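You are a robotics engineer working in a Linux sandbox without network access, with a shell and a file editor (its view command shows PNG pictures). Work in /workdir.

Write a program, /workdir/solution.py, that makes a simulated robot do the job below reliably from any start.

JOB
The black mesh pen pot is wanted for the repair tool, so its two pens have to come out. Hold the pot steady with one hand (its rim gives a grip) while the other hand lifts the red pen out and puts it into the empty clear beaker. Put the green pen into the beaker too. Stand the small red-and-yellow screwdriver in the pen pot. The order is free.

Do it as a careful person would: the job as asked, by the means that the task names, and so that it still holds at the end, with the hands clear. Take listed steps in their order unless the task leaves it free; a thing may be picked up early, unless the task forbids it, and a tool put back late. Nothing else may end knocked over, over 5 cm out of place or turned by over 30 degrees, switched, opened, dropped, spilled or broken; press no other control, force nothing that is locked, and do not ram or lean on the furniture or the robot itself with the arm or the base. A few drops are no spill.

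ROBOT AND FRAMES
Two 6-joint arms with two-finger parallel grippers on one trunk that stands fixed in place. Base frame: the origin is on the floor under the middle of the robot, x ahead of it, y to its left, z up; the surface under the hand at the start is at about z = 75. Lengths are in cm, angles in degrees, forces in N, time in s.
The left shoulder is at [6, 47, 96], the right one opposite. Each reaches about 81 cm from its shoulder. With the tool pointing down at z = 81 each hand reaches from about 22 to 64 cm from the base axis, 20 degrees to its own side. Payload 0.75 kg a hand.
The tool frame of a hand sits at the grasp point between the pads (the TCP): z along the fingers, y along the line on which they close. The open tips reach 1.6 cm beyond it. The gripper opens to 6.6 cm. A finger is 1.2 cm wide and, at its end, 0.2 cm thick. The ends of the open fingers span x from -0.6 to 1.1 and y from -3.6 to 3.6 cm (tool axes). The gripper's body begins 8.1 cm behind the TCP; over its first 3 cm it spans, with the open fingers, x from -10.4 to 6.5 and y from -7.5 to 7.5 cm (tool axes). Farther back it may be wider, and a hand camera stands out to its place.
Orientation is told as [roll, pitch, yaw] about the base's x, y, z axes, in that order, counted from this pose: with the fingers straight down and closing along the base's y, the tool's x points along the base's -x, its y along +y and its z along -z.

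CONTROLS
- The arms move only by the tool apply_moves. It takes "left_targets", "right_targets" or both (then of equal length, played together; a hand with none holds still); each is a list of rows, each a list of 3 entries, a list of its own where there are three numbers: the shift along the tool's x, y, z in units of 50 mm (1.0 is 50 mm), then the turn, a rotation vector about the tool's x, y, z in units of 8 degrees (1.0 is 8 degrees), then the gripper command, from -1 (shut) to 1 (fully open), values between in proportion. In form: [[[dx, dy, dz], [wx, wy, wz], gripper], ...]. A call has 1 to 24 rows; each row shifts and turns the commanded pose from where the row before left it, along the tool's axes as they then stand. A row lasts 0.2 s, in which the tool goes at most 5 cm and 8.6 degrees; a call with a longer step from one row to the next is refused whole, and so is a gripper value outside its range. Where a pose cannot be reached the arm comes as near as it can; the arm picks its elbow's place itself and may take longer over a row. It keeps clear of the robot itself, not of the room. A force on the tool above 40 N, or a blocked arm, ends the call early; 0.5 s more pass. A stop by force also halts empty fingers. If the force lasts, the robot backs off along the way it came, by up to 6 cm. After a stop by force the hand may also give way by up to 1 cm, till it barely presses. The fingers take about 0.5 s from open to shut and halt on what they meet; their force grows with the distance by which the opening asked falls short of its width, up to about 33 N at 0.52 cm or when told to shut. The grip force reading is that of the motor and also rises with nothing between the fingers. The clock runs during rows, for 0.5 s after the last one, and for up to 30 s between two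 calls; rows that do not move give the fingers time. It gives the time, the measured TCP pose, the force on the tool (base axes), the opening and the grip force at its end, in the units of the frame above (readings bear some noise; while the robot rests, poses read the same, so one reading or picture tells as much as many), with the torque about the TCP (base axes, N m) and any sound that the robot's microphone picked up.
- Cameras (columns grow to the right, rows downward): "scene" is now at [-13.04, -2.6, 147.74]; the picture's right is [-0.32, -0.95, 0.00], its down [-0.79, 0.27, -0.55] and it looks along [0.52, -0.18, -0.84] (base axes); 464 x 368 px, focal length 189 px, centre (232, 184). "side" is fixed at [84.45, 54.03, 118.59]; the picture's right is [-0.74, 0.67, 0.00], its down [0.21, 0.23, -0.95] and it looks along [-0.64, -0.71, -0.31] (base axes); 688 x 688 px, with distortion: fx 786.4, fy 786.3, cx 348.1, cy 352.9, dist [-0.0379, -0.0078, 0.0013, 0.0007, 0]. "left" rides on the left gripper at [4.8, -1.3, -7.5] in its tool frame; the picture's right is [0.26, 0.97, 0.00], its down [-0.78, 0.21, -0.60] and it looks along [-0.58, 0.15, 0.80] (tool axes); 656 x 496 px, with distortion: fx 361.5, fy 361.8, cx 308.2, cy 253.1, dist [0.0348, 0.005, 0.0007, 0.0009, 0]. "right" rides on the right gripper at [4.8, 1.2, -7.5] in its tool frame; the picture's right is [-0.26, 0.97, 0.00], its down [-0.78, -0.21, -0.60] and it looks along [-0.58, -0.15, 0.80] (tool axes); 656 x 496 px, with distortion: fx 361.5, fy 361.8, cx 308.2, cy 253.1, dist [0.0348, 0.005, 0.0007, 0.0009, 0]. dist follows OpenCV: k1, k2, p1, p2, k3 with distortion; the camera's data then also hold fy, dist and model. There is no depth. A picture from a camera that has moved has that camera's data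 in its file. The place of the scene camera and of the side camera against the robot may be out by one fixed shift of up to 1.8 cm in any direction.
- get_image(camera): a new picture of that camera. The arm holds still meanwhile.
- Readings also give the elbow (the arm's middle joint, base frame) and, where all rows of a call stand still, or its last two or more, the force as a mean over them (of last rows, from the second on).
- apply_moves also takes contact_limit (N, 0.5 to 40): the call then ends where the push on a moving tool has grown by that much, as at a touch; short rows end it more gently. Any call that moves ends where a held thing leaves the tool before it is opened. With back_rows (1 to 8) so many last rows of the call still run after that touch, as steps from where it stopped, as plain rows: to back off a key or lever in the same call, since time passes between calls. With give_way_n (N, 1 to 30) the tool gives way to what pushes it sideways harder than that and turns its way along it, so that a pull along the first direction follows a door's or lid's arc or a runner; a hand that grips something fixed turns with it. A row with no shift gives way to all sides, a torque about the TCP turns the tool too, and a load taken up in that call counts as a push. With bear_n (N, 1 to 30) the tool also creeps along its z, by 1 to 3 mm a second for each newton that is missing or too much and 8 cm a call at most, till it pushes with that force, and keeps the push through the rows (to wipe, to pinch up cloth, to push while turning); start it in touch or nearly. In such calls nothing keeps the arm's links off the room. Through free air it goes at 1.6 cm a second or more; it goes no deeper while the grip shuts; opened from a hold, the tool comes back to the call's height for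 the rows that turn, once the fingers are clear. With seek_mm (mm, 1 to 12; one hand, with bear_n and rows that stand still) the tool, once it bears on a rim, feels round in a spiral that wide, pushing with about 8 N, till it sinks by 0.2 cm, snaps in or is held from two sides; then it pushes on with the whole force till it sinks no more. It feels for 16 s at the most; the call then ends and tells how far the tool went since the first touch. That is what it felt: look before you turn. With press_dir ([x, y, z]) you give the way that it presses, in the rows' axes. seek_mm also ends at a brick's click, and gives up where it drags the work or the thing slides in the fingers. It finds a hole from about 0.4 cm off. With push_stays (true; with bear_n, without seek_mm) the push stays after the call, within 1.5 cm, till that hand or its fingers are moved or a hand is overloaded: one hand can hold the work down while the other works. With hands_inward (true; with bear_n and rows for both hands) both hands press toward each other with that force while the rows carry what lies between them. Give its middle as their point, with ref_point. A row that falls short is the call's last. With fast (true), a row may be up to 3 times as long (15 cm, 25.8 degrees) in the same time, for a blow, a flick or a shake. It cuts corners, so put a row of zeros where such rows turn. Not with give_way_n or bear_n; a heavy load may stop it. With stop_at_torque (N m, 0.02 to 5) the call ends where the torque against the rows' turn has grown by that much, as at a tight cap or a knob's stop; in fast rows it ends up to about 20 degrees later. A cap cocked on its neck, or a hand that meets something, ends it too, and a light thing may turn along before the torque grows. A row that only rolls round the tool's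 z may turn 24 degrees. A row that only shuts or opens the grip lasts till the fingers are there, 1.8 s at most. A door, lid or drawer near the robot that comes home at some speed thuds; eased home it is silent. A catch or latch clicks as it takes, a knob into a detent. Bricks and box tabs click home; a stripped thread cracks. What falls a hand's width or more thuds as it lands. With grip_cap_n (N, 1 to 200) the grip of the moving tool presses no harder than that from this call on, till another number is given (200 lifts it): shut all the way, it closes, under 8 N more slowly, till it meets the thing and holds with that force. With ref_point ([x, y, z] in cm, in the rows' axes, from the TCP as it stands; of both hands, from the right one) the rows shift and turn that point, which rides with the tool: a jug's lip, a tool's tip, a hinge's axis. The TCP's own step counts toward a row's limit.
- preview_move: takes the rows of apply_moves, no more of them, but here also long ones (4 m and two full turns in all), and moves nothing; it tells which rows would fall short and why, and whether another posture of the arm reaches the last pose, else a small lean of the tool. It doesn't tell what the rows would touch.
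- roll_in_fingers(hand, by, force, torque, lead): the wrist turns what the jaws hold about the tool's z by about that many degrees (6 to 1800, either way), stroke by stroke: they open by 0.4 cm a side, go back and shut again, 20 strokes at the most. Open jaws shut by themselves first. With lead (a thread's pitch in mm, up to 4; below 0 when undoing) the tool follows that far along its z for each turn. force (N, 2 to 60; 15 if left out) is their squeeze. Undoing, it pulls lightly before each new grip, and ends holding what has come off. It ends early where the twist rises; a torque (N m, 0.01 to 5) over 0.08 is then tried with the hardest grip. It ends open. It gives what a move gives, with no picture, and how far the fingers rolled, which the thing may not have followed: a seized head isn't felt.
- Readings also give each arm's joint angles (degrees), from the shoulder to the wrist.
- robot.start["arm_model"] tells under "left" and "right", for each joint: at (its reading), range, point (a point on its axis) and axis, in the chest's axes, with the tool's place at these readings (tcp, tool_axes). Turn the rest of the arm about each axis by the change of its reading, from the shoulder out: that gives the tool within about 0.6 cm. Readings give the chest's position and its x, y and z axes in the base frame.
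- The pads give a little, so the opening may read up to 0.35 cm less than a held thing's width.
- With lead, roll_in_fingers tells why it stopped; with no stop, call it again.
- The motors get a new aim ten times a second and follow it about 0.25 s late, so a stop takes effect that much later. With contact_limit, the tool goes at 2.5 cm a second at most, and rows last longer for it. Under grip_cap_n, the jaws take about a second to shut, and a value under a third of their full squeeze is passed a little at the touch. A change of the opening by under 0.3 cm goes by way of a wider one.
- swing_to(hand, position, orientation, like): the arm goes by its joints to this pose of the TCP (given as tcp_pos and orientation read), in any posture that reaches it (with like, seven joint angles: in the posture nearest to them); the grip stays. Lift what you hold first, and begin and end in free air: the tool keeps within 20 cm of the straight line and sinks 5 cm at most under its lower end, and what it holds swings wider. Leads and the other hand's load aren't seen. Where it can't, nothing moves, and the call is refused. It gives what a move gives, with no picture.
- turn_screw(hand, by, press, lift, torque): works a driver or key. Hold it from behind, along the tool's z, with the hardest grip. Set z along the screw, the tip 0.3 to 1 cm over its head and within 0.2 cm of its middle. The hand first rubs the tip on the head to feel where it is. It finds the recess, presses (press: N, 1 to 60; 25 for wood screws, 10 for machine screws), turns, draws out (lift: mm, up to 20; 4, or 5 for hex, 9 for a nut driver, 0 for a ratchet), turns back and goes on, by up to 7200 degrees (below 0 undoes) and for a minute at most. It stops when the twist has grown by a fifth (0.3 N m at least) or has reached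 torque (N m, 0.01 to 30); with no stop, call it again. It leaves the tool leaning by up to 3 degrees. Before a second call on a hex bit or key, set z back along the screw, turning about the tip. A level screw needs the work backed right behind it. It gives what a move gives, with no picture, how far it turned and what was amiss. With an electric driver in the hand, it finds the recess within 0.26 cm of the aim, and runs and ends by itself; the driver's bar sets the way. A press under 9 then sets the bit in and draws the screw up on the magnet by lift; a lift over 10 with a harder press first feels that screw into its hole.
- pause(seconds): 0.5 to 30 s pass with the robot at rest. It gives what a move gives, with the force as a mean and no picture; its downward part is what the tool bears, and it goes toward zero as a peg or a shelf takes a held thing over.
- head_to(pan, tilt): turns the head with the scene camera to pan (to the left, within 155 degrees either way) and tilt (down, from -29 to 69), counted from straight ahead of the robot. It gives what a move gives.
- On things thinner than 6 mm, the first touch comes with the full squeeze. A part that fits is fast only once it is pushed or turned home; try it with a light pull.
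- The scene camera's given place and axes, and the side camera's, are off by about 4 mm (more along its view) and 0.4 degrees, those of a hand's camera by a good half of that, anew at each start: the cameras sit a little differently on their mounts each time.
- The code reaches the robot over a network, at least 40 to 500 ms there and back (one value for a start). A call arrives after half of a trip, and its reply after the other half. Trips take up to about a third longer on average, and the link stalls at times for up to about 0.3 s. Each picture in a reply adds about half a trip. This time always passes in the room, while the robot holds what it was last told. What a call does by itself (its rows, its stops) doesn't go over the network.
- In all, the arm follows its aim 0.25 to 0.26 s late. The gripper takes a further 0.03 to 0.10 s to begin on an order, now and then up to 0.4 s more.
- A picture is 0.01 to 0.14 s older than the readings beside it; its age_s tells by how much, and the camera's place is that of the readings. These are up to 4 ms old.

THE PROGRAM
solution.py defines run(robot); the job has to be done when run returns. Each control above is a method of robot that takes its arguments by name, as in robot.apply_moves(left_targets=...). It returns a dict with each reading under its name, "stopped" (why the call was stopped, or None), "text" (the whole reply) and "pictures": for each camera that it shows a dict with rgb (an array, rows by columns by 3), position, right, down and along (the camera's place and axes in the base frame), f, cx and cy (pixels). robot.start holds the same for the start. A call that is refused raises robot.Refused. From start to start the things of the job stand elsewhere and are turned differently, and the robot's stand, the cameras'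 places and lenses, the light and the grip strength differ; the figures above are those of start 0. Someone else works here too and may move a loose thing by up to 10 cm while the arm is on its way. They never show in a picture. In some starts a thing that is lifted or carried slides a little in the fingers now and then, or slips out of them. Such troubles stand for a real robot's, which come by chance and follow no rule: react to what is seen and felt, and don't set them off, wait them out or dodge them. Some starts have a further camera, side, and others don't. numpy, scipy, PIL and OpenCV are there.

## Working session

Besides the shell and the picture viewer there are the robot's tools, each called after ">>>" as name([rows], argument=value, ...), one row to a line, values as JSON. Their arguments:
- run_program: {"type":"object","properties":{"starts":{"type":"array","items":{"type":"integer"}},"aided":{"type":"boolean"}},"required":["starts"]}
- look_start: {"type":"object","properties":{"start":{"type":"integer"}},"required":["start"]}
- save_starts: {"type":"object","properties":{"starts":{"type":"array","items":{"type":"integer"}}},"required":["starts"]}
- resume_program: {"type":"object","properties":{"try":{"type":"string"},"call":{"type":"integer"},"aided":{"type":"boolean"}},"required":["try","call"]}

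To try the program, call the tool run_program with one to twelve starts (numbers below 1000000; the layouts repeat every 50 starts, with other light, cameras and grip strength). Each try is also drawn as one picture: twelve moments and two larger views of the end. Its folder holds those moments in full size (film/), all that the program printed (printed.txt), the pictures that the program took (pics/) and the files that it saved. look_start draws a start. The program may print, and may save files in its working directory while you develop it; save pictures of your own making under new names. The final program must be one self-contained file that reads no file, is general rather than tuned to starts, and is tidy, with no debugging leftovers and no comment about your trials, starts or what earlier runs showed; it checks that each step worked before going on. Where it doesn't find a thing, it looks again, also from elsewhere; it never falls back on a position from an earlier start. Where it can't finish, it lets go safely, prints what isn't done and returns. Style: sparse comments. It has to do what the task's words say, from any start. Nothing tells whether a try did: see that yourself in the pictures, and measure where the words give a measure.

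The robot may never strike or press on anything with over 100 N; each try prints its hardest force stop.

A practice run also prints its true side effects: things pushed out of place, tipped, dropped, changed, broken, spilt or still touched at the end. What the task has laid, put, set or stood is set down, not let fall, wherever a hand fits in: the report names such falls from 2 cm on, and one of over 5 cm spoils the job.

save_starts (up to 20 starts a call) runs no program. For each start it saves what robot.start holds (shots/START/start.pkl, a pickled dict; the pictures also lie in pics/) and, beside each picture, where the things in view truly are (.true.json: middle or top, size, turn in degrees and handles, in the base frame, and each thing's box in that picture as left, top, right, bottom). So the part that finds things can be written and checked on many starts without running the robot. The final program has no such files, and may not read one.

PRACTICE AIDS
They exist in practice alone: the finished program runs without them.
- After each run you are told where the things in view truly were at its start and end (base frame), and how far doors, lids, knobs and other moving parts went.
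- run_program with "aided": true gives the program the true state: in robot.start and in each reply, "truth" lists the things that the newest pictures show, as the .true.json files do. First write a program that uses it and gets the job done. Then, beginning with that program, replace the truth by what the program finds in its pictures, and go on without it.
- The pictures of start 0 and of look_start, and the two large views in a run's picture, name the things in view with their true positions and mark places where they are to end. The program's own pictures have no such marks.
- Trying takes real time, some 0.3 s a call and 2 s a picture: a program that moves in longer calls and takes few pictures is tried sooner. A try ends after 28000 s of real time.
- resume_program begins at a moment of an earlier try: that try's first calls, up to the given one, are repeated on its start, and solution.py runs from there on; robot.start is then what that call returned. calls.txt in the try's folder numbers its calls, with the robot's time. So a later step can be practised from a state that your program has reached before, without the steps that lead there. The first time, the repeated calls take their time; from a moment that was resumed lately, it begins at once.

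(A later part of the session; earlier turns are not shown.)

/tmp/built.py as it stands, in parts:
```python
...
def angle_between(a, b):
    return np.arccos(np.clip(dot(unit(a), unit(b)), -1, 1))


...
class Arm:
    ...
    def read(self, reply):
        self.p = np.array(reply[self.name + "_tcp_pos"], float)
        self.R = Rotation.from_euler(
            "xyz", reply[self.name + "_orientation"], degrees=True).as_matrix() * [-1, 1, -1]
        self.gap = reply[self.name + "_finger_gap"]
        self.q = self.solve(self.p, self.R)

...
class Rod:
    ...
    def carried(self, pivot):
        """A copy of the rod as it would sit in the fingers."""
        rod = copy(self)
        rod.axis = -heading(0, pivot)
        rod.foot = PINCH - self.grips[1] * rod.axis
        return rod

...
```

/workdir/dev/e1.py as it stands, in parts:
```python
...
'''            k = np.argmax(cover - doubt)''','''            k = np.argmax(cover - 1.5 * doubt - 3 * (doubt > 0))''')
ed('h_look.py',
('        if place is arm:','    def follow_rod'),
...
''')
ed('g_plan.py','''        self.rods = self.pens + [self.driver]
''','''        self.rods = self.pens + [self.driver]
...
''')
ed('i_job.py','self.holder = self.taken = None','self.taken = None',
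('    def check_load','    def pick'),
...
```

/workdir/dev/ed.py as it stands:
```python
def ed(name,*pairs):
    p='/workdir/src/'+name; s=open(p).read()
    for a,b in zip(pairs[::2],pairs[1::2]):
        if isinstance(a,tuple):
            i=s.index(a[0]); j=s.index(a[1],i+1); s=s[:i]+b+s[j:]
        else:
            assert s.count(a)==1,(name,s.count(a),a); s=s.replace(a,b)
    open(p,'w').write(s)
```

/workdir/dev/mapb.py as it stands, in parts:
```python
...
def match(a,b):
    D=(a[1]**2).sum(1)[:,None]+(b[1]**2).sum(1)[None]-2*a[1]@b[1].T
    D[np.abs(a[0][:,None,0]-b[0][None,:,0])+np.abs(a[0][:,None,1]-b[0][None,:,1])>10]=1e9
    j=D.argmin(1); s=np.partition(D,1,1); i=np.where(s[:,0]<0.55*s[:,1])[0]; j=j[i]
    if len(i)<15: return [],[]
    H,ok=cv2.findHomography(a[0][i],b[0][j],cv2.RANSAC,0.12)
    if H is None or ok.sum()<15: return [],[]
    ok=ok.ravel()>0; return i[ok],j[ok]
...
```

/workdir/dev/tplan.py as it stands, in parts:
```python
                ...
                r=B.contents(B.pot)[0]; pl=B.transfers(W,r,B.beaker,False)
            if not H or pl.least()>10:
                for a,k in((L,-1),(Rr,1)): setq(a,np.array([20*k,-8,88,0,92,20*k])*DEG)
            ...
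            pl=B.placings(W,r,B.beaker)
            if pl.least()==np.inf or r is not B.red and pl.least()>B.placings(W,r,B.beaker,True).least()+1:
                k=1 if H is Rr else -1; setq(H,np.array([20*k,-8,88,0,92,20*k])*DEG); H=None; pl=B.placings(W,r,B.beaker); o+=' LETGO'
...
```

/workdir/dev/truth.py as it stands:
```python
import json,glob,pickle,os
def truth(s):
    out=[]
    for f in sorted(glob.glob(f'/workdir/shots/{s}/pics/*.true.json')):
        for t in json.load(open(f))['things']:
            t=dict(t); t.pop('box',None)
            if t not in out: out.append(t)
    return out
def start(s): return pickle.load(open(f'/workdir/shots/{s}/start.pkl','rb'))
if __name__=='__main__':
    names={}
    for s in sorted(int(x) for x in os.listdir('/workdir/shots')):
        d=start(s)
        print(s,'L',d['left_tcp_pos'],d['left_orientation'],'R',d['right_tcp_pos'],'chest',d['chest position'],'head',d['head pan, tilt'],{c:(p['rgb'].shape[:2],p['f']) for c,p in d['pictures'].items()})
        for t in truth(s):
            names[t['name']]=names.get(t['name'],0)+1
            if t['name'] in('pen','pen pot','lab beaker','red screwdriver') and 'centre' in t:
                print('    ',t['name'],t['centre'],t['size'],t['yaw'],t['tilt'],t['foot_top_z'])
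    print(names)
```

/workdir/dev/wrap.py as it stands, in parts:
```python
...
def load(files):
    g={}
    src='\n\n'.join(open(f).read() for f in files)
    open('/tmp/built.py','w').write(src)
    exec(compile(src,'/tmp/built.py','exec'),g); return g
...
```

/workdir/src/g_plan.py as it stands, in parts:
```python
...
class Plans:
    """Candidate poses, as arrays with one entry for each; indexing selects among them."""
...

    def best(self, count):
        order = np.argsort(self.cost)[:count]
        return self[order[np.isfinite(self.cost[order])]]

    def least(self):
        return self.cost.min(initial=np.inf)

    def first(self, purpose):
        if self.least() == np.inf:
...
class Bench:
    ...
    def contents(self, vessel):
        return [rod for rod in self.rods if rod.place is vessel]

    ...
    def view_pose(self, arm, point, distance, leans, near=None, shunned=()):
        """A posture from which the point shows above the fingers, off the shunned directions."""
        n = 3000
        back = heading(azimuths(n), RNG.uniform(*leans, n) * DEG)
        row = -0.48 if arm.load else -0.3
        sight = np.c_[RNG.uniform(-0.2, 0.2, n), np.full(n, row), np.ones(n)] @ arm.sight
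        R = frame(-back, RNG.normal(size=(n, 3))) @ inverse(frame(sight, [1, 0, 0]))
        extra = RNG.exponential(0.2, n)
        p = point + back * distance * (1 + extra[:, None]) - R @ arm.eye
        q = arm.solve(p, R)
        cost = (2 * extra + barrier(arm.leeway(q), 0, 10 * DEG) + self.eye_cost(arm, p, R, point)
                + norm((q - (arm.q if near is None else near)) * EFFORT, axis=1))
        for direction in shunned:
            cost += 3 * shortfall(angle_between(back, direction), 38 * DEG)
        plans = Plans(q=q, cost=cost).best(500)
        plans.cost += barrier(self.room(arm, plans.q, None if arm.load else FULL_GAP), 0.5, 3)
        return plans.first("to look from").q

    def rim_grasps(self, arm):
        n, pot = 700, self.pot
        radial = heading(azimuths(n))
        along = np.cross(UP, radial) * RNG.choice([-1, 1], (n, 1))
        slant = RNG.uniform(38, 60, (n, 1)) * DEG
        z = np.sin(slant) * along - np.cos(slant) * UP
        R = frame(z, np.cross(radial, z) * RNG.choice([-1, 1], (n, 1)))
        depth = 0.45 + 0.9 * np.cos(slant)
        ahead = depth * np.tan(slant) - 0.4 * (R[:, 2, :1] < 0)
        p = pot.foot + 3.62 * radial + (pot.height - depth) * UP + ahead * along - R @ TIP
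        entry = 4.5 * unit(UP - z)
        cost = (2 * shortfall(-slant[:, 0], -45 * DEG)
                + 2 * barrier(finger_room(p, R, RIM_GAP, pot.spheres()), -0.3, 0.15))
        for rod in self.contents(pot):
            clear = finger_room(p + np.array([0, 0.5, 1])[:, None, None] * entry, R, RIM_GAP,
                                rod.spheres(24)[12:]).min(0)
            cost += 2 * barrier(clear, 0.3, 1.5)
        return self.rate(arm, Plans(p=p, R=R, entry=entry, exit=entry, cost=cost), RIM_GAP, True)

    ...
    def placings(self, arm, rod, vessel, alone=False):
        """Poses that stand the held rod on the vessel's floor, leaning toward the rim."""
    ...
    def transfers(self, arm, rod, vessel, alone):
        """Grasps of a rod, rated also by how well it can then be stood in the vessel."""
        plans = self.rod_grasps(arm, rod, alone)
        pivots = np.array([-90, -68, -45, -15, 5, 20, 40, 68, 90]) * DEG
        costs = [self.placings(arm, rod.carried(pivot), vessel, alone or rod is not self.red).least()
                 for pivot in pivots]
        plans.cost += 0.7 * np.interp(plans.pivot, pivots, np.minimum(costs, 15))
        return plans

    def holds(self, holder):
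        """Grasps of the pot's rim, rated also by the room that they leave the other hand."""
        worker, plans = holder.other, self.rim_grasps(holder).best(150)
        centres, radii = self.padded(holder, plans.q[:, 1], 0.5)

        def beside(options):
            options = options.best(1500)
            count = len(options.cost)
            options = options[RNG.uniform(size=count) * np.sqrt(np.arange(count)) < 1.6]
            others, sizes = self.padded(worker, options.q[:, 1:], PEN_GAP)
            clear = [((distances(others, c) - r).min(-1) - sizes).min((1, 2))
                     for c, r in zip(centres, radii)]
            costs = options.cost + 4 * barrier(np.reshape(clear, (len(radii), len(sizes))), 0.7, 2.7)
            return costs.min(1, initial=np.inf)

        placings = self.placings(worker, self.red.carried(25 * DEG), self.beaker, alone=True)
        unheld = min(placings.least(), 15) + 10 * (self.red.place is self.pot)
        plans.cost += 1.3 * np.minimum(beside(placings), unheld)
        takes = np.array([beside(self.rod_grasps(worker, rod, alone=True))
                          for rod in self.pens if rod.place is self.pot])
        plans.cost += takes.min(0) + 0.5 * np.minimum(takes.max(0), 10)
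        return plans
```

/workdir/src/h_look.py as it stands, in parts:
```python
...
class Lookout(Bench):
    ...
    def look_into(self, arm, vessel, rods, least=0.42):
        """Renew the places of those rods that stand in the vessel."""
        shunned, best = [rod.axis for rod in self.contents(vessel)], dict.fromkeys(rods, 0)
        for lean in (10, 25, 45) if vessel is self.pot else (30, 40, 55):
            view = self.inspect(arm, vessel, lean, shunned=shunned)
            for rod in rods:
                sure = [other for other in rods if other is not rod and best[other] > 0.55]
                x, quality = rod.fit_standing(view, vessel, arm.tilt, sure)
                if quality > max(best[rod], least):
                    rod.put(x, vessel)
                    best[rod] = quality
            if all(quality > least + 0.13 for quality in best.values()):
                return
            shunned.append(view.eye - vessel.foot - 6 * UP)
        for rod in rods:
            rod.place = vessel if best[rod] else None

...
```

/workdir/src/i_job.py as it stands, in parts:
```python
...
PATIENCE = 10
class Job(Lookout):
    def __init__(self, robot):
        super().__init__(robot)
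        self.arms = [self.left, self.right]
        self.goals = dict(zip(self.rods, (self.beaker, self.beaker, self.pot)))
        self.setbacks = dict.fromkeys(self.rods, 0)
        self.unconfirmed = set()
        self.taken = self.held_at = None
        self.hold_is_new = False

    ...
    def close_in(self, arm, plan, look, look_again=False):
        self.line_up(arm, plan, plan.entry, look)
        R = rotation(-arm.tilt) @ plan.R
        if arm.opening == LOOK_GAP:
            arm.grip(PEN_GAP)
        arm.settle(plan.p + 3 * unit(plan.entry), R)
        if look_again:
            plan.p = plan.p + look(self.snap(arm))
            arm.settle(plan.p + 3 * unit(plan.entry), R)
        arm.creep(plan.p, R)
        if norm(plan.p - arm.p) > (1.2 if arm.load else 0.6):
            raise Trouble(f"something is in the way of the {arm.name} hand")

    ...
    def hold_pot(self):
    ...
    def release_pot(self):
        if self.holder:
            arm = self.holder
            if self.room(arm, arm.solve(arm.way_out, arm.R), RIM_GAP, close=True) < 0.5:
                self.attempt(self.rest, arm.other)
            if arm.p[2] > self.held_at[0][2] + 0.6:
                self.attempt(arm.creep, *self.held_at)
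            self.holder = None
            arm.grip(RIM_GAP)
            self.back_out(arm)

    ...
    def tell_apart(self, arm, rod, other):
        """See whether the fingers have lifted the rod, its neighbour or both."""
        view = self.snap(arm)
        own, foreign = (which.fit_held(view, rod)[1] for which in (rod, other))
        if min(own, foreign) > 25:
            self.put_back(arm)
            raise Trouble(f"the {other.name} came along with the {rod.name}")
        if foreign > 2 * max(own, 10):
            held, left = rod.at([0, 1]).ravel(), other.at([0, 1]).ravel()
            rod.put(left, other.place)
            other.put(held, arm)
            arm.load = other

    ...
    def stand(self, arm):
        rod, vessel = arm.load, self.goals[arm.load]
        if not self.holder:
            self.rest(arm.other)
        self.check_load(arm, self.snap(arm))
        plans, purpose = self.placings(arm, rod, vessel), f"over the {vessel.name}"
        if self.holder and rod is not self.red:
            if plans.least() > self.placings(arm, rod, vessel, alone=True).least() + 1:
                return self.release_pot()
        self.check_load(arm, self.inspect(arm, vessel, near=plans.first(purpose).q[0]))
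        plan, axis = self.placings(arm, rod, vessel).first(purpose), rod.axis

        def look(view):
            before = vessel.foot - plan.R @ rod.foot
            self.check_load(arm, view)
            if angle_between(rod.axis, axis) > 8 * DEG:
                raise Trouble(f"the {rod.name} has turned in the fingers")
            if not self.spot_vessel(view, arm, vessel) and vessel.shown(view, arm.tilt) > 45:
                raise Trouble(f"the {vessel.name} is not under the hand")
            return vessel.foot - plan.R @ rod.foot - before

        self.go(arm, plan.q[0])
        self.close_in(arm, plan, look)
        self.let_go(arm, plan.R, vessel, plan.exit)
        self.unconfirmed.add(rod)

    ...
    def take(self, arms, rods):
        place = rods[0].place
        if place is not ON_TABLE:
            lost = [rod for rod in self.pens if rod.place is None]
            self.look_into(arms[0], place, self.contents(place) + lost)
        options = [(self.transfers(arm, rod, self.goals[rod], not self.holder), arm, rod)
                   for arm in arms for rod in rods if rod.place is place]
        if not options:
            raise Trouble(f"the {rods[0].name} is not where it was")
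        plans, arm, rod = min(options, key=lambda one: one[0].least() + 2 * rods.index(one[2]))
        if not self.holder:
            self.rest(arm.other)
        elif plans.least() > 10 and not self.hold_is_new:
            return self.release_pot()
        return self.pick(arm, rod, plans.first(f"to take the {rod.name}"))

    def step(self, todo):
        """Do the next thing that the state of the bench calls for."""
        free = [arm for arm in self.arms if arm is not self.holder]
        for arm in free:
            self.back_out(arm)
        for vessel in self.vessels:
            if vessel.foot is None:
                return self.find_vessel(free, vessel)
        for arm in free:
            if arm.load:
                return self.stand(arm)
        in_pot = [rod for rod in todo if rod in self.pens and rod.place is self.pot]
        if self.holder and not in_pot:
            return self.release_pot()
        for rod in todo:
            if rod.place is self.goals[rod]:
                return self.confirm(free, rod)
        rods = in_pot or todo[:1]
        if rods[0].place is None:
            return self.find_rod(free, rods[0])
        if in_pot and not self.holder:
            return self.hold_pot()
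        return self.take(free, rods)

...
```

View /tmp/m.jpg

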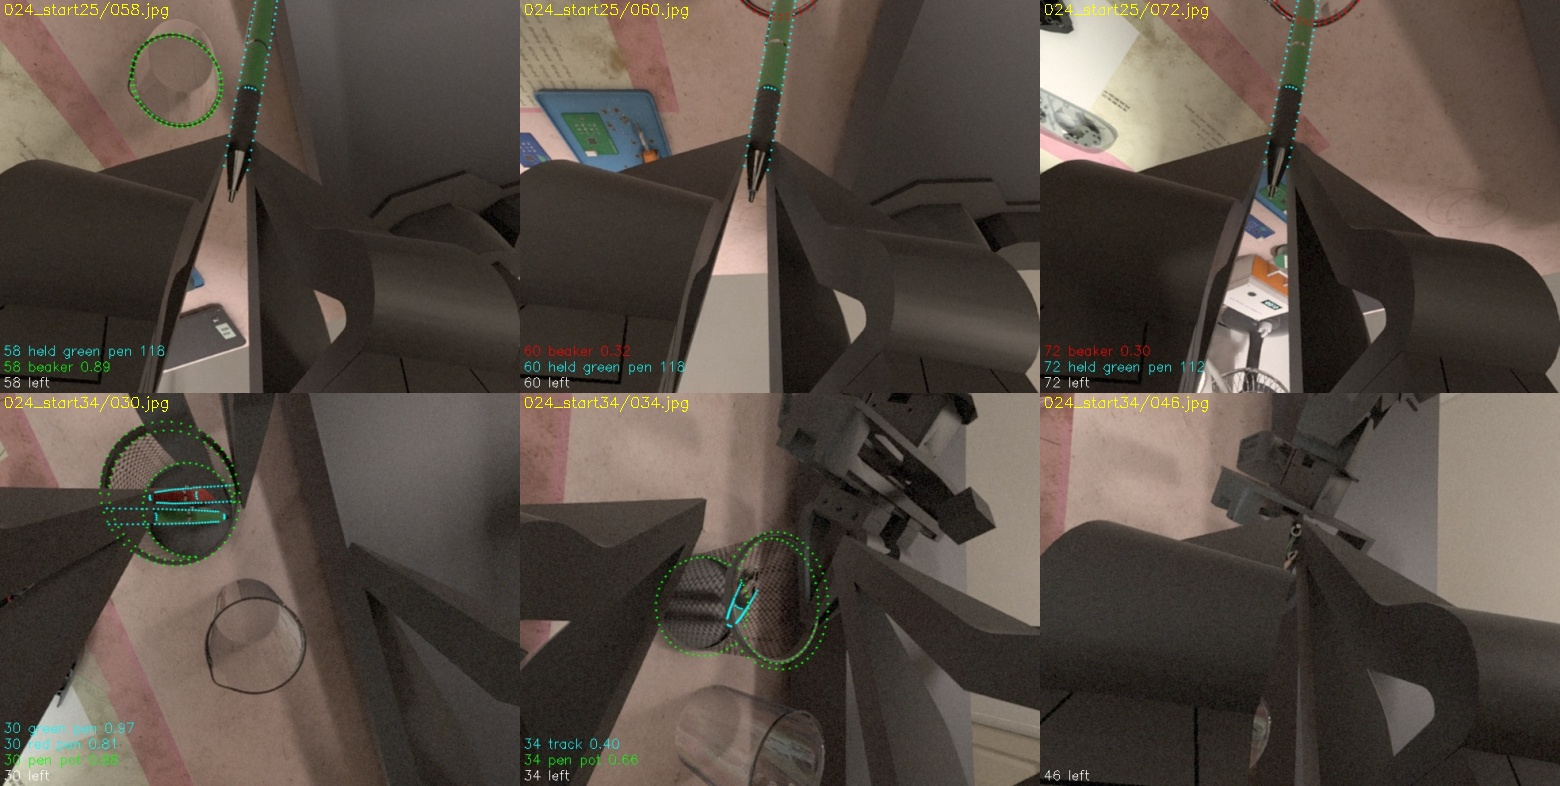

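```bash
cd /workdir; grep -h "pen q\|pick\|look_into" runs/023_start23/trace.txt | grep -v track | cut -c1-150 | head -20; python - <<'E'
# how often successive fits of a pen in the pot disagree
import glob,re,numpy as np
for d in sorted(glob.glob('/workdir/runs/02[1-4]*')):
    last={}; inpot=False; out=[]
    for l in open(d+'/trace.txt'):
        if 'look_into' in l: inpot='pot' in l
        m=re.match(r'(\d+) +(red|green) pen q ([-\d.]+) \[.*\] \[(.*)\]',l)
        if m and inpot and float(m[3])>.42:
            a=np.array(m[4].split(),float)
            if m[2] in last:
                ang=np.degrees(np.arccos(min(1,a@last[m[2]]/np.linalg.norm(a)/np.linalg.norm(last[m[2]]))))
                out.append('%s%s:%d'%(m[2][0],m[1],ang)+('(q%s)'%m[3] if ang>15 else ''))
            last[m[2]]=a
    print(d[-11:],' '.join(out))
E
```

```text
20 look_into right pen pot 
22     red pen q 0.79 [ 24.32 -14.08  75.67] [ 0.53 -0.12  0.84]
22     green pen q 0.76 [ 24.76 -12.07  75.66] [ 0.51 -0.15  0.84]
36 look_into left pen pot 
39     red pen q 0.84 [ 23.44 -14.62  75.88] [ 0.55 -0.08  0.83]
39     green pen q 0.8 [ 23.96 -12.74  75.84] [ 0.52 -0.17  0.84]
39 pick left green pen cost 17.9 s 12.1 pivot 58
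42 look_into left pen pot 
45     red pen q 0.84 [ 23.53 -14.63  75.75] [ 0.54 -0.08  0.84]
45     green pen q 0.76 [ 23.98 -12.75  75.75] [ 0.52 -0.16  0.84]
45 pick left green pen cost 17.1 s 12.0 pivot -64
77 look_into left beaker 
79     green pen q 0.51 [33.72 23.84 74.16] [-0.49  0.03  0.87]
79 look_into left pen pot 
81     red pen q 0.0 [ 29.57 -14.28  75.26] [ 0.02 -0.05  1.  ]
83     red pen q 0.0 [ 29.46 -13.72  74.98] [-0.16 -0.3   0.94]
85     red pen q 0.0 [ 25.43 -12.9   75.66] [ 0.31 -0.31  0.9 ]
88 look_into right pen pot 
90     red pen q 0.0 [ 24.78 -13.81  75.38] [0.04 0.29 0.96]
92     red pen q 0.0 [ 26.21 -16.34  75.56] [-0.1   0.09  0.99]
021_start13 r29:1 g29:3 r48:0 g48:1 r66:2 g66:0 g101:2 r101:1 r117:2 g117:2 r119:0 g119:1 r121:2 r134:2 g134:2 r136:0 r138:2 r154:1 g154:2 r193:4
021_start22 r52:1 g52:2 r85:4 r106:12 r143:1
021_start23 r33:0 g33:3 r54:1 g54:1 r74:1 g74:1 r78:0 g78:1 r82:0 g82:0 r86:0 g86:0 r90:0 g90:0 r107:6 g107:6 r121:0 g121:1 r143:3 g143:6 g181:0
021_start28 r33:0 g33:0 g75:4 g97:3 g104:0
021_start38 r29:2 g29:1 r35:0 g35:0 g69:1 g91:2 g112:2 g132:0
/021_start7 g31:1 r33:5 g33:2 r66:1
022_start13 r27:2 g27:2 g66:0 r66:1 r124:2
/023_start0 r36:9 g36:1 r38:14 g38:2 g76:3
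/023_start1 r27:2 g27:2 r44:4 g44:5 r63:1 r65:4 r67:11
023_start23 r39:2 g39:1 r45:0 g45:0
023_start33 r34:0 g34:3 g69:0
023_start35 r34:2 g34:0 r87:0
023_start36 r54:1 r56:2 g56:4 g90:12
023_start38 r35:3 g35:6 r68:1 r95:6
023_start39 r34:2 g34:2 g72:1
024_start17 r31:0 g31:2 r47:1 g47:1 r91:2
024_start20 r49:1 g49:4 g89:2
024_start25 r37:0 g37:3 r84:1 r108:47(q0.66) r126:13
024_start32 r35:4 g35:7 r37:3 g37:2 r72:7
024_start34 r30:62(q0.81) g30:8
024_start37 r31:7 g31:4 g77:4
024_start72 r29:2 g29:6 r41:1 g41:2 r54:4 g54:1 r56:3 g56:0 r68:1 g68:0 r104:0
024_start88 r34:4 g34:8 r66:5 r87:6
```

```bash
cd /workdir; cat dev/moved.py; python - <<'E'
import glob,pickle,numpy as np
for d in sorted(glob.glob('/workdir/runs/0[12]*')):
    try: st,log=pickle.load(open(d+'/log.pkl','rb'))
    except Exception: continue
    seen={}; out=[]
    for i,o in enumerate([st]+[o for n,k,o in log]):
        for t in (o or {}).get('truth',[]):
            n=t['name']
            if n in('pen','swivel cap','thumb stick') or 'centre' not in t: continue
            c=np.array(t['centre'])
            if n in seen and np.linalg.norm(c-seen[n])>2 and c[2]<76.5 and seen[n][2]<76.5 or n in seen and n in('pen pot','lab beaker') and np.linalg.norm((c-seen[n])[:2])>2: out.append((i,n,seen[n].round(0).tolist(),c.round(0).tolist()))
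            seen[n]=c
    if out: print(d[-12:],len(out),out[:3])
E
```

```text
import pickle,sys,numpy as np
for run in sys.argv[1:]:
    st,log=pickle.load(open('/workdir/runs/'+run+'/log.pkl','rb')); last={}
    for i,(n,k,o) in enumerate([('s',0,st)]+log):
        for t in o.get('truth') or []:
            if t['name'] in('pen pot','lab beaker') and 'centre' in t:
                c=np.r_[t['centre'][:2],t['yaw']]; l=last.setdefault(t['name'],c)
                if np.linalg.norm((c-l)*[1,1,.1])>.35: print(run,i,t['name'],np.round(c-l,1)); last[t['name']]=c
s/010_start0 2 [(177, 'shoulder bumper', [55.0, 2.0, 76.0], [60.0, -14.0, 76.0]), (190, 'shoulder trigger', [57.0, -11.0, 76.0], [60.0, -12.0, 76.0])]
s/010_start2 1 [(339, 'tiny spring', [52.0, -18.0, 75.0], [55.0, -19.0, 75.0])]
s/010_start3 3 [(231, 'hinge pin', [53.0, -10.0, 75.0], [56.0, -8.0, 75.0]), (316, 'small button', [58.0, -17.0, 76.0], [57.0, -26.0, 76.0]), (328, 'hinge pin', [57.0, -8.0, 75.0], [54.0, -7.0, 76.0])]
/021_start13 7 [(328, 'hinge pin', [54.0, -10.0, 75.0], [51.0, -7.0, 76.0]), (330, 'hinge pin', [50.0, -6.0, 75.0], [47.0, -8.0, 75.0]), (339, 'hinge pin', [47.0, -9.0, 75.0], [47.0, -13.0, 75.0])]
/021_start38 3 [(188, 'hinge pin', [59.0, -5.0, 75.0], [60.0, -7.0, 75.0]), (213, 'small button', [62.0, -13.0, 75.0], [58.0, -16.0, 75.0]), (333, 'small button', [58.0, -16.0, 75.0], [59.0, -21.0, 75.0])]
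/023_start38 4 [(192, 'shoulder bumper', [65.0, -8.0, 76.0], [60.0, 7.0, 76.0]), (229, 'shoulder bumper', [60.0, 7.0, 76.0], [65.0, -8.0, 76.0]), (321, 'shoulder bumper', [65.0, -8.0, 76.0], [60.0, 7.0, 76.0])]
```

```bash
cd /workdir/dev; python - <<'E'
from ed import ed
ed('h_look.py','''        for lean in (10, 25, 45) if vessel is self.pot else (30, 40, 55):
''','''        seen = {rod: [rod.axis] for rod in self.contents(vessel) if rod not in self.unconfirmed}
        for lean in (10, 25, 45) if vessel is self.pot else (30, 40, 55):
''','''                if quality > max(best[rod], least):
''','''                if rod in seen and quality > least:
                    # A fit that leans another way than before is doubted till it is seen twice.
                    if angle_between(seen[rod], x[3:] - x[:3]).min() > 20 * DEG:
                        quality = least + 0.1 * quality
                    seen[rod].append(x[3:] - x[:3])
                if quality > max(best[rod], least):
''')
ed('g_plan.py','RNG.uniform(-0.2, 0.2, n), np.full','RNG.uniform(-0.1, 0.1, n), np.full',
'''        self.holder = None
''','''        self.unconfirmed = set()
        self.holder = None
''')
ed('i_job.py','''        self.unconfirmed = set()
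''','','(1.2 if arm.load else 0.6)','(1.6 if arm.load else 0.6)',
'''        if min(own, foreign) > 25:
''','''        if min(own, foreign) > 25 and max(self.setbacks.values()) < PATIENCE / 2:
''')
E
grep -n "foreign" ../src/i_job.py
```

```text
153:        own, foreign = (which.fit_held(view, rod)[1] for which in (rod, other))
154:        if min(own, foreign) > 25 and max(self.setbacks.values()) < PATIENCE / 2:
157:        if foreign > 2 * max(own, 10):
```

```bash
cd /workdir; python dev/moved.py $(ls runs | grep "02[34]") | grep -v 023_start38; cat dev/thold.py
```

```text
023_start0 33 pen pot [ 0.4 -0.4  8. ]
023_start1 41 pen pot [-0.1  0.2  3. ]
023_start1 42 pen pot [-0.3  0.2  0. ]
023_start33 79 pen pot [0.1 0.2 3. ]
023_start35 32 pen pot [ 0.3 -0.2  3. ]
023_start35 119 pen pot [ 0.3 -0.3  0. ]
023_start36 33 pen pot [ 0.2  0.4 -7. ]
023_start36 52 pen pot [ 0.  -0.5  9. ]
023_start36 121 lab beaker [ 0.2  0.3 -2. ]
023_start39 32 pen pot [-0.5  0.   6. ]
024_start17 29 pen pot [ 0.2  0.3 -6. ]
024_start20 47 pen pot [-0.2  0.1 -4. ]
024_start25 34 pen pot [ 0.3  0.  -4. ]
024_start25 124 pen pot [-0.3 -0.3 -1. ]
024_start32 33 pen pot [ -0.5  -0.2 -10. ]
024_start34 28 pen pot [  0.   -0.4 -10. ]
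024_start34 45 pen pot [0.1 0.3 2. ]
024_start37 28 pen pot [ 0.8  0.2 13. ]
024_start72 27 pen pot [-0.2  0.  -3. ]
024_start88 32 pen pot [-0.2  0.1 -4. ]
024_start88 85 pen pot [ 0.5 -0.1 10. ]
from rp import *
rows=[]
for run in sorted(sum([glob.glob('/workdir/runs/%s_start*'%a) for a in sys.argv[1:]],[])):
    if run[-11:] in('021_start13','021_start38'): continue
    st,log=pickle.load(open(run+'/log.pkl','rb')); rb=types.SimpleNamespace(start=st)
    pot=lambda o:[np.r_[t['centre'],t['yaw']] for t in o.get('truth') or [] if t['name']=='pen pot' and 'centre' in t]
    for i,(n,k,o) in enumerate(log):
        if k.get('grip_cap_n')==12:
            h='left' if 'left_targets' in k else 'right'; a=Arm(rb,h); a.read(o); b,c=pot(log[i-1][2]),pot(o)
            if not(b and c): continue
            b,c=b[0],c[0]; al=unit(a.R[:,2]*[1,1,0]); rad=unit(a.R[:,1]*[1,1,0]); rad*=np.sign(rad@(a.p-b[:3]))
            rows.append((angle_between(a.R[:,2],-UP)/DEG,np.sign(a.R[2,0]),(c-b)[:3]@al,(c-b)[:3]@rad,(c-b)[2],(c[3]-b[3])*np.sign(np.cross(rad,al)[2]),a.gap))
r=np.array(sorted(rows,key=lambda r:(r[1],r[0]))); print('slant xup along radial dz turn gap'); print(r if len(r)<30 else ''); print(r.mean(0),r.std(0))
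```

```bash
cd /workdir/dev; python thold.py 022 023 024
```

```text
slant xup along radial dz turn gap
[[42.4  -1.   -0.36  0.06  0.1   6.    0.53]
 [47.   -1.   -0.18  0.13  0.1   4.    0.31]
 [47.2  -1.   -0.29 -0.34  0.3   5.    0.42]
 [51.77 -1.   -0.45 -0.01  0.    7.    0.58]
 [52.3  -1.   -0.22  0.01  0.    4.    0.48]
 [52.34 -1.   -0.82 -0.04  0.   13.    0.68]
 [54.52 -1.   -0.37  0.33  0.    6.    0.65]
 [55.76 -1.   -0.54  0.05  0.1  10.    0.55]
 [57.45 -1.   -0.36  0.02  0.    6.    0.57]
 [57.51 -1.   -0.5  -0.04  0.    9.    0.85]
 [57.65 -1.   -0.15  0.14  0.    3.    0.53]
 [59.17 -1.    0.14 -0.01  0.1   3.    0.62]
 [61.66 -1.    0.36  0.03  0.   -3.    0.62]
 [40.65  1.   -0.17 -0.24  0.    4.    0.49]
 [40.73  1.    0.09 -0.05  0.   -1.    0.59]
 [41.38  1.    0.01  0.36  0.   -1.    0.34]
 [42.55  1.   -0.13  0.19  0.    2.    0.74]
 [45.48  1.   -0.54  0.14  0.2   8.    0.48]
 [46.3   1.    0.07  0.07  0.   -2.    0.62]
 [49.25  1.    0.07  0.12  0.    0.    0.46]
 [53.44  1.   -0.25  0.27  0.    5.    0.65]
 [54.11  1.   -0.52  0.15  0.   10.    0.78]
 [55.15  1.   -0.4   0.01  0.1  10.    0.71]]
[50.69 -0.13 -0.24  0.06  0.04  4.7   0.58] [6.31 0.99 0.27 0.15 0.08 4.16 0.13]
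```

```bash
cd /workdir/dev; python - <<'E'
from ed import ed
ed('g_plan.py','depth * np.tan(slant) - 0.4 * (R[:, 2, :1] < 0)','depth * np.tan(slant) + 0.2 * (R[:, 2, :1] > 0)')
ed('i_job.py','''        if in_pot and not self.holder:
            return self.hold_pot()
''','''        if in_pot and not self.holder and (self.red in in_pot or self.setbacks[in_pot[0]] < 4):
            return self.hold_pot()
''')
ed('g_plan.py','''        unheld = min(placings.least(), 15) + 10 * (self.red.place is self.pot)
''','''        unheld = placings.least() + 10 * (self.red.place is self.pot)
''')
E
export OMP_NUM_THREADS=1; T=1 python tplan.py 22 22 22 38 38 28 > /tmp/o1 & T=0 python tplan.py 22 22 23 23 4 32 > /tmp/o2; wait; cat /tmp/o1 /tmp/o2
```

```text
22 [35. -3.] az -64 Hr 17.3 sl58| g 15.1 sl59 pv-87 rm0.5 P1.7 |Hl 27.0 sl44| r 12.0 sl24 pv9 rm3.1 LETGO !!! no free pose place t32
22 [35. -3.] az -64 Hr 17.3 sl44| g 13.5 sl59 pv-83 rm1.4 P1.5 | !!! no free pose hold t28
22 [35. -3.] az -64 Hr 17.5 sl48| g 15.5 sl61 pv85 rm2.0 P1.5 | !!! no free pose hold t29
38 [25.  6.] az -91 Hr 15.1 sl55| r 11.5 sl47 pv-51 rm1.2 P0.8 |Hr 19.5 sl53| g 10.5 sl53 pv-41 rm0.8 P2.9 | SD 63 P0.9 t31
38 [25.  6.] az -91 Hr 15.5 sl56| r 12.8 sl34 pv-32 rm1.2 P0.9 | g 9.5 sl47 pv-43 rm0.8 P2.7 | SD 64 P0.9 t23
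28 [ 36. -16.] az-112 Hr 13.7 sl41| r 12.8 sl62 pv-77 rm2.0 P1.6 |Hl 8.5 sl47| g 5.7 sl16 pv17 rm1.6 LETGO P4.8 | SD -64 P1.0 t26
22 [35. -3.] az -64 Hr 17.3 sl58| g 9.3 sl56 pv-80 rm1.7 P1.3 | !!! no free pose hold t30
22 [35. -3.] az -64 Hr 16.3 sl58| g 8.7 sl59 pv-82 rm2.1 P1.5 | !!! no free pose hold t30
23 [ 27. -14.] az -12 Hl 11.7 sl50| g 4.5 sl15 pv23 rm1.4 LETGO P1.9 |Hl 21.5 sl55| r 8.5 sl15 pv20 rm1.7 P10.1 | SD -64 P1.0 t21
23 [ 27. -14.] az -12 Hl 11.6 sl47| g 4.4 sl12 pv25 rm1.2 LETGO P2.0 |Hl 16.5 sl48| r 11.8 sl26 pv7 rm2.2 LETGO !!! no free pose place t18
 4 [27. -6.] az -82 Hl 8.4 sl58| r 3.3 sl21 pv19 rm2.5 P1.8 | g 5.0 sl12 pv20 rm1.5 P5.4 | SD 63 P0.9 t23
32 [32.  5.] az -11 Hr 10.6 sl59| g 3.9 sl24 pv25 rm2.4 P0.8 | r 6.0 sl9 pv27 rm1.7 P3.0 | SD 64 P0.9 t26
```

```bash
cd /workdir; grep -n "unheld\|ahead =" src/g_plan.py; grep -n "self.red in in_pot" src/i_job.py; python -c "
import glob
src='\n\n'.join(open(f).read() for f in sorted(glob.glob('src/*.py'))); compile(src,'x','exec'); print('ok',src.count(chr(10)))"
```

```text
150:        ahead = depth * np.tan(slant) + 0.2 * (R[:, 2, :1] > 0)
279:        unheld = placings.least() + 10 * (self.red.place is self.pot)
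280:        plans.cost += 1.3 * np.minimum(beside(placings), unheld)
245:        if in_pot and not self.holder and (self.red in in_pot or self.setbacks[in_pot[0]] < 4):
ok 1498
```

```bash
cd /workdir/dev; python - <<'E'
from ed import ed
ed('g_plan.py','''    def best(self, count):
        order = np.argsort(self.cost)[:count]
        return self[order[np.isfinite(self.cost[order])]]
''','''    def best(self, count):
        """Cheap but varied ones: each is marked down for the cheaper ones that are turned alike."""
        plans = self[np.isfinite(self.cost)]
        cells = np.round(2.5 * plans.R[..., ::2]).reshape(-1, 6) @ 7 ** np.arange(6)
        order = np.lexsort((plans.cost, cells))
        rank = np.arange(len(order)) - np.searchsorted(cells[order], cells[order])
        return plans[order[np.argsort(plans.cost[order] + 200 / count * rank)[:count]]]
''','Plans(q=q, cost=cost).best(500)','Plans(q=q, R=R, cost=cost).best(500)',
'''            options = options.best(1500)
            count = len(options.cost)
            options = options[RNG.uniform(size=count) * np.sqrt(np.arange(count)) < 1.6]
''','''            options = options.best(160)
''','''        costs = [self.placings(arm, rod.carried(pivot), vessel, alone or rod is not self.red).least()
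                 for pivot in pivots]
        plans.cost += 0.7 * np.interp(plans.pivot, pivots, np.minimum(costs, 15))
''','''        alone = alone or self.red.place is not self.pot
        costs = [self.placings(arm, rod.carried(pivot), vessel, alone).least() for pivot in pivots]
        plans.cost += 0.7 * np.interp(plans.pivot, pivots, np.minimum(costs, 30))
''')
ed('i_job.py','''            if plans.least() > self.placings(arm, rod, vessel, alone=True).least() + 1:
''','''            worth = 4 if self.contents(self.pot) else 1
            if plans.least() > self.placings(arm, rod, vessel, alone=True).least() + worth:
''','''        elif plans.least() > 10 and not self.hold_is_new:
            return self.release_pot()
''','''        elif plans.least() > 10 and not self.hold_is_new:
            if min(self.holds(holder).least() for holder in self.arms) < plans.least() + 3:
                return self.release_pot()
''')
s=open('tplan.py').read()
s=s.replace("if not H or pl.least()>10:","if not H or pl.least()>10 and min(B.holds(a).least() for a in(L,Rr))<pl.least()+3:").replace("True).least()+1:","True).least()+(4 if B.contents(B.pot) else 1):")
open('tplan.py','w').write(s)
E
export OMP_NUM_THREADS=1; T=1 python tplan.py 22 22 22 38 38 28 23 17 35 > /tmp/o1 & T=0 python tplan.py 22 22 23 23 4 32 38 34 33 > /tmp/o2; wait; cat /tmp/o1 /tmp/o2
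```

```text
22 [35. -3.] az -64 Hr 15.6 sl58| g 15.3 sl62 pv86 rm1.8 P1.7 | r 14.1 sl54 pv-74 rm0.5 P3.8 | SD -64 P0.9 t38
22 [35. -3.] az -64 Hr 14.6 sl57| g 13.3 sl56 pv-81 rm1.3 P1.4 | r 14.6 sl55 pv-79 rm0.7 P4.3 | SD -64 P0.9 t42
22 [35. -3.] az -64 Hl 14.1 sl55| r 16.7 sl69 pv36 rm4.0 P3.4 | g 11.4 sl15 pv40 rm1.3 LETGO P5.8 | SD -64 P0.9 t33
38 [25.  6.] az -91 Hr 13.7 sl59| r 12.2 sl34 pv-40 rm1.1 P0.8 | g 9.6 sl53 pv-51 rm0.8 P3.1 | SD 64 P1.0 t30
38 [25.  6.] az -91 Hr 13.7 sl47| g 11.0 sl58 pv-76 rm1.9 P1.3 | r 10.9 sl55 pv-69 rm1.1 P3.9 | SD 64 P0.9 t41
28 [ 36. -16.] az-112 Hl 14.0 sl58| g 10.1 sl4 pv29 rm1.4 P3.6 | r 10.5 sl59 pv-49 rm3.1 P5.0 | SD -64 P0.9 t36
23 [ 27. -14.] az -12 Hl 10.9 sl42| r 10.5 sl21 pv29 rm1.7 P2.9 | g 6.9 sl15 pv24 rm2.0 LETGO P6.5 | SD -64 P1.0 t24
17 [ 27. -15.] az-160 Hl 7.8 sl50| r 8.2 sl23 pv10 rm3.1 P2.2 | g 3.9 sl20 pv13 rm2.8 LETGO P2.9 | SD -67 P0.9 t30
35 [ 28. -10.] az-132 Hl 9.5 sl56| g 8.9 sl23 pv22 rm1.1 P2.0 | r 6.7 sl19 pv19 rm1.6 P5.1 | SD 64 P0.8 t35
22 [35. -3.] az -64 Hr 15.6 sl58| g 8.9 sl58 pv-81 rm2.1 P1.4 | r 14.2 sl54 pv-77 rm0.1 P4.0 | SD -64 P0.9 t40
22 [35. -3.] az -64 Hr 14.6 sl57| g 8.6 sl56 pv-80 rm1.6 P1.4 | r 14.3 sl61 pv-81 rm0.8 P4.5 | SD -64 P0.9 t41
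23 [ 27. -14.] az -12 Hl 10.7 sl39| r 8.3 sl49 pv-47 rm1.5 P2.4 | g 8.2 sl59 pv-48 rm2.7 P5.4 | SD -64 P0.9 t23
23 [ 27. -14.] az -12 Hl 11.3 sl52| r 5.8 sl22 pv23 rm1.7 P3.1 | g 7.9 sl18 pv24 rm1.6 LETGO P6.0 | SD -64 P1.0 t25
 4 [27. -6.] az -82 Hl 7.5 sl40| r 4.6 sl32 pv3 rm1.6 P2.3 | g 4.8 sl16 pv26 rm1.8 P3.8 | SD 63 P0.9 t30
32 [32.  5.] az -11 Hr 9.3 sl57| g 4.1 sl9 pv31 rm1.5 P0.8 | r 5.4 sl12 pv23 rm1.6 P3.0 | SD 64 P0.9 t38
38 [25.  6.] az -91 Hr 14.2 sl45| g 7.4 sl57 pv-75 rm1.4 P1.2 | r 10.3 sl53 pv-67 rm1.3 P3.7 | SD 64 P0.9 t39
34 [28. -3.] az   6 Hr 8.8 sl54| r 6.4 sl16 pv26 rm1.7 P0.7 | g 5.2 sl20 pv24 rm2.6 P2.8 | SD 64 P0.8 t35
33 [32. -7.] az-111 Hl 9.3 sl57| r 4.9 sl11 pv26 rm2.5 P1.8 | g 5.0 sl14 pv21 rm1.6 LETGO P3.4 | SD -63 P0.9 t35
```

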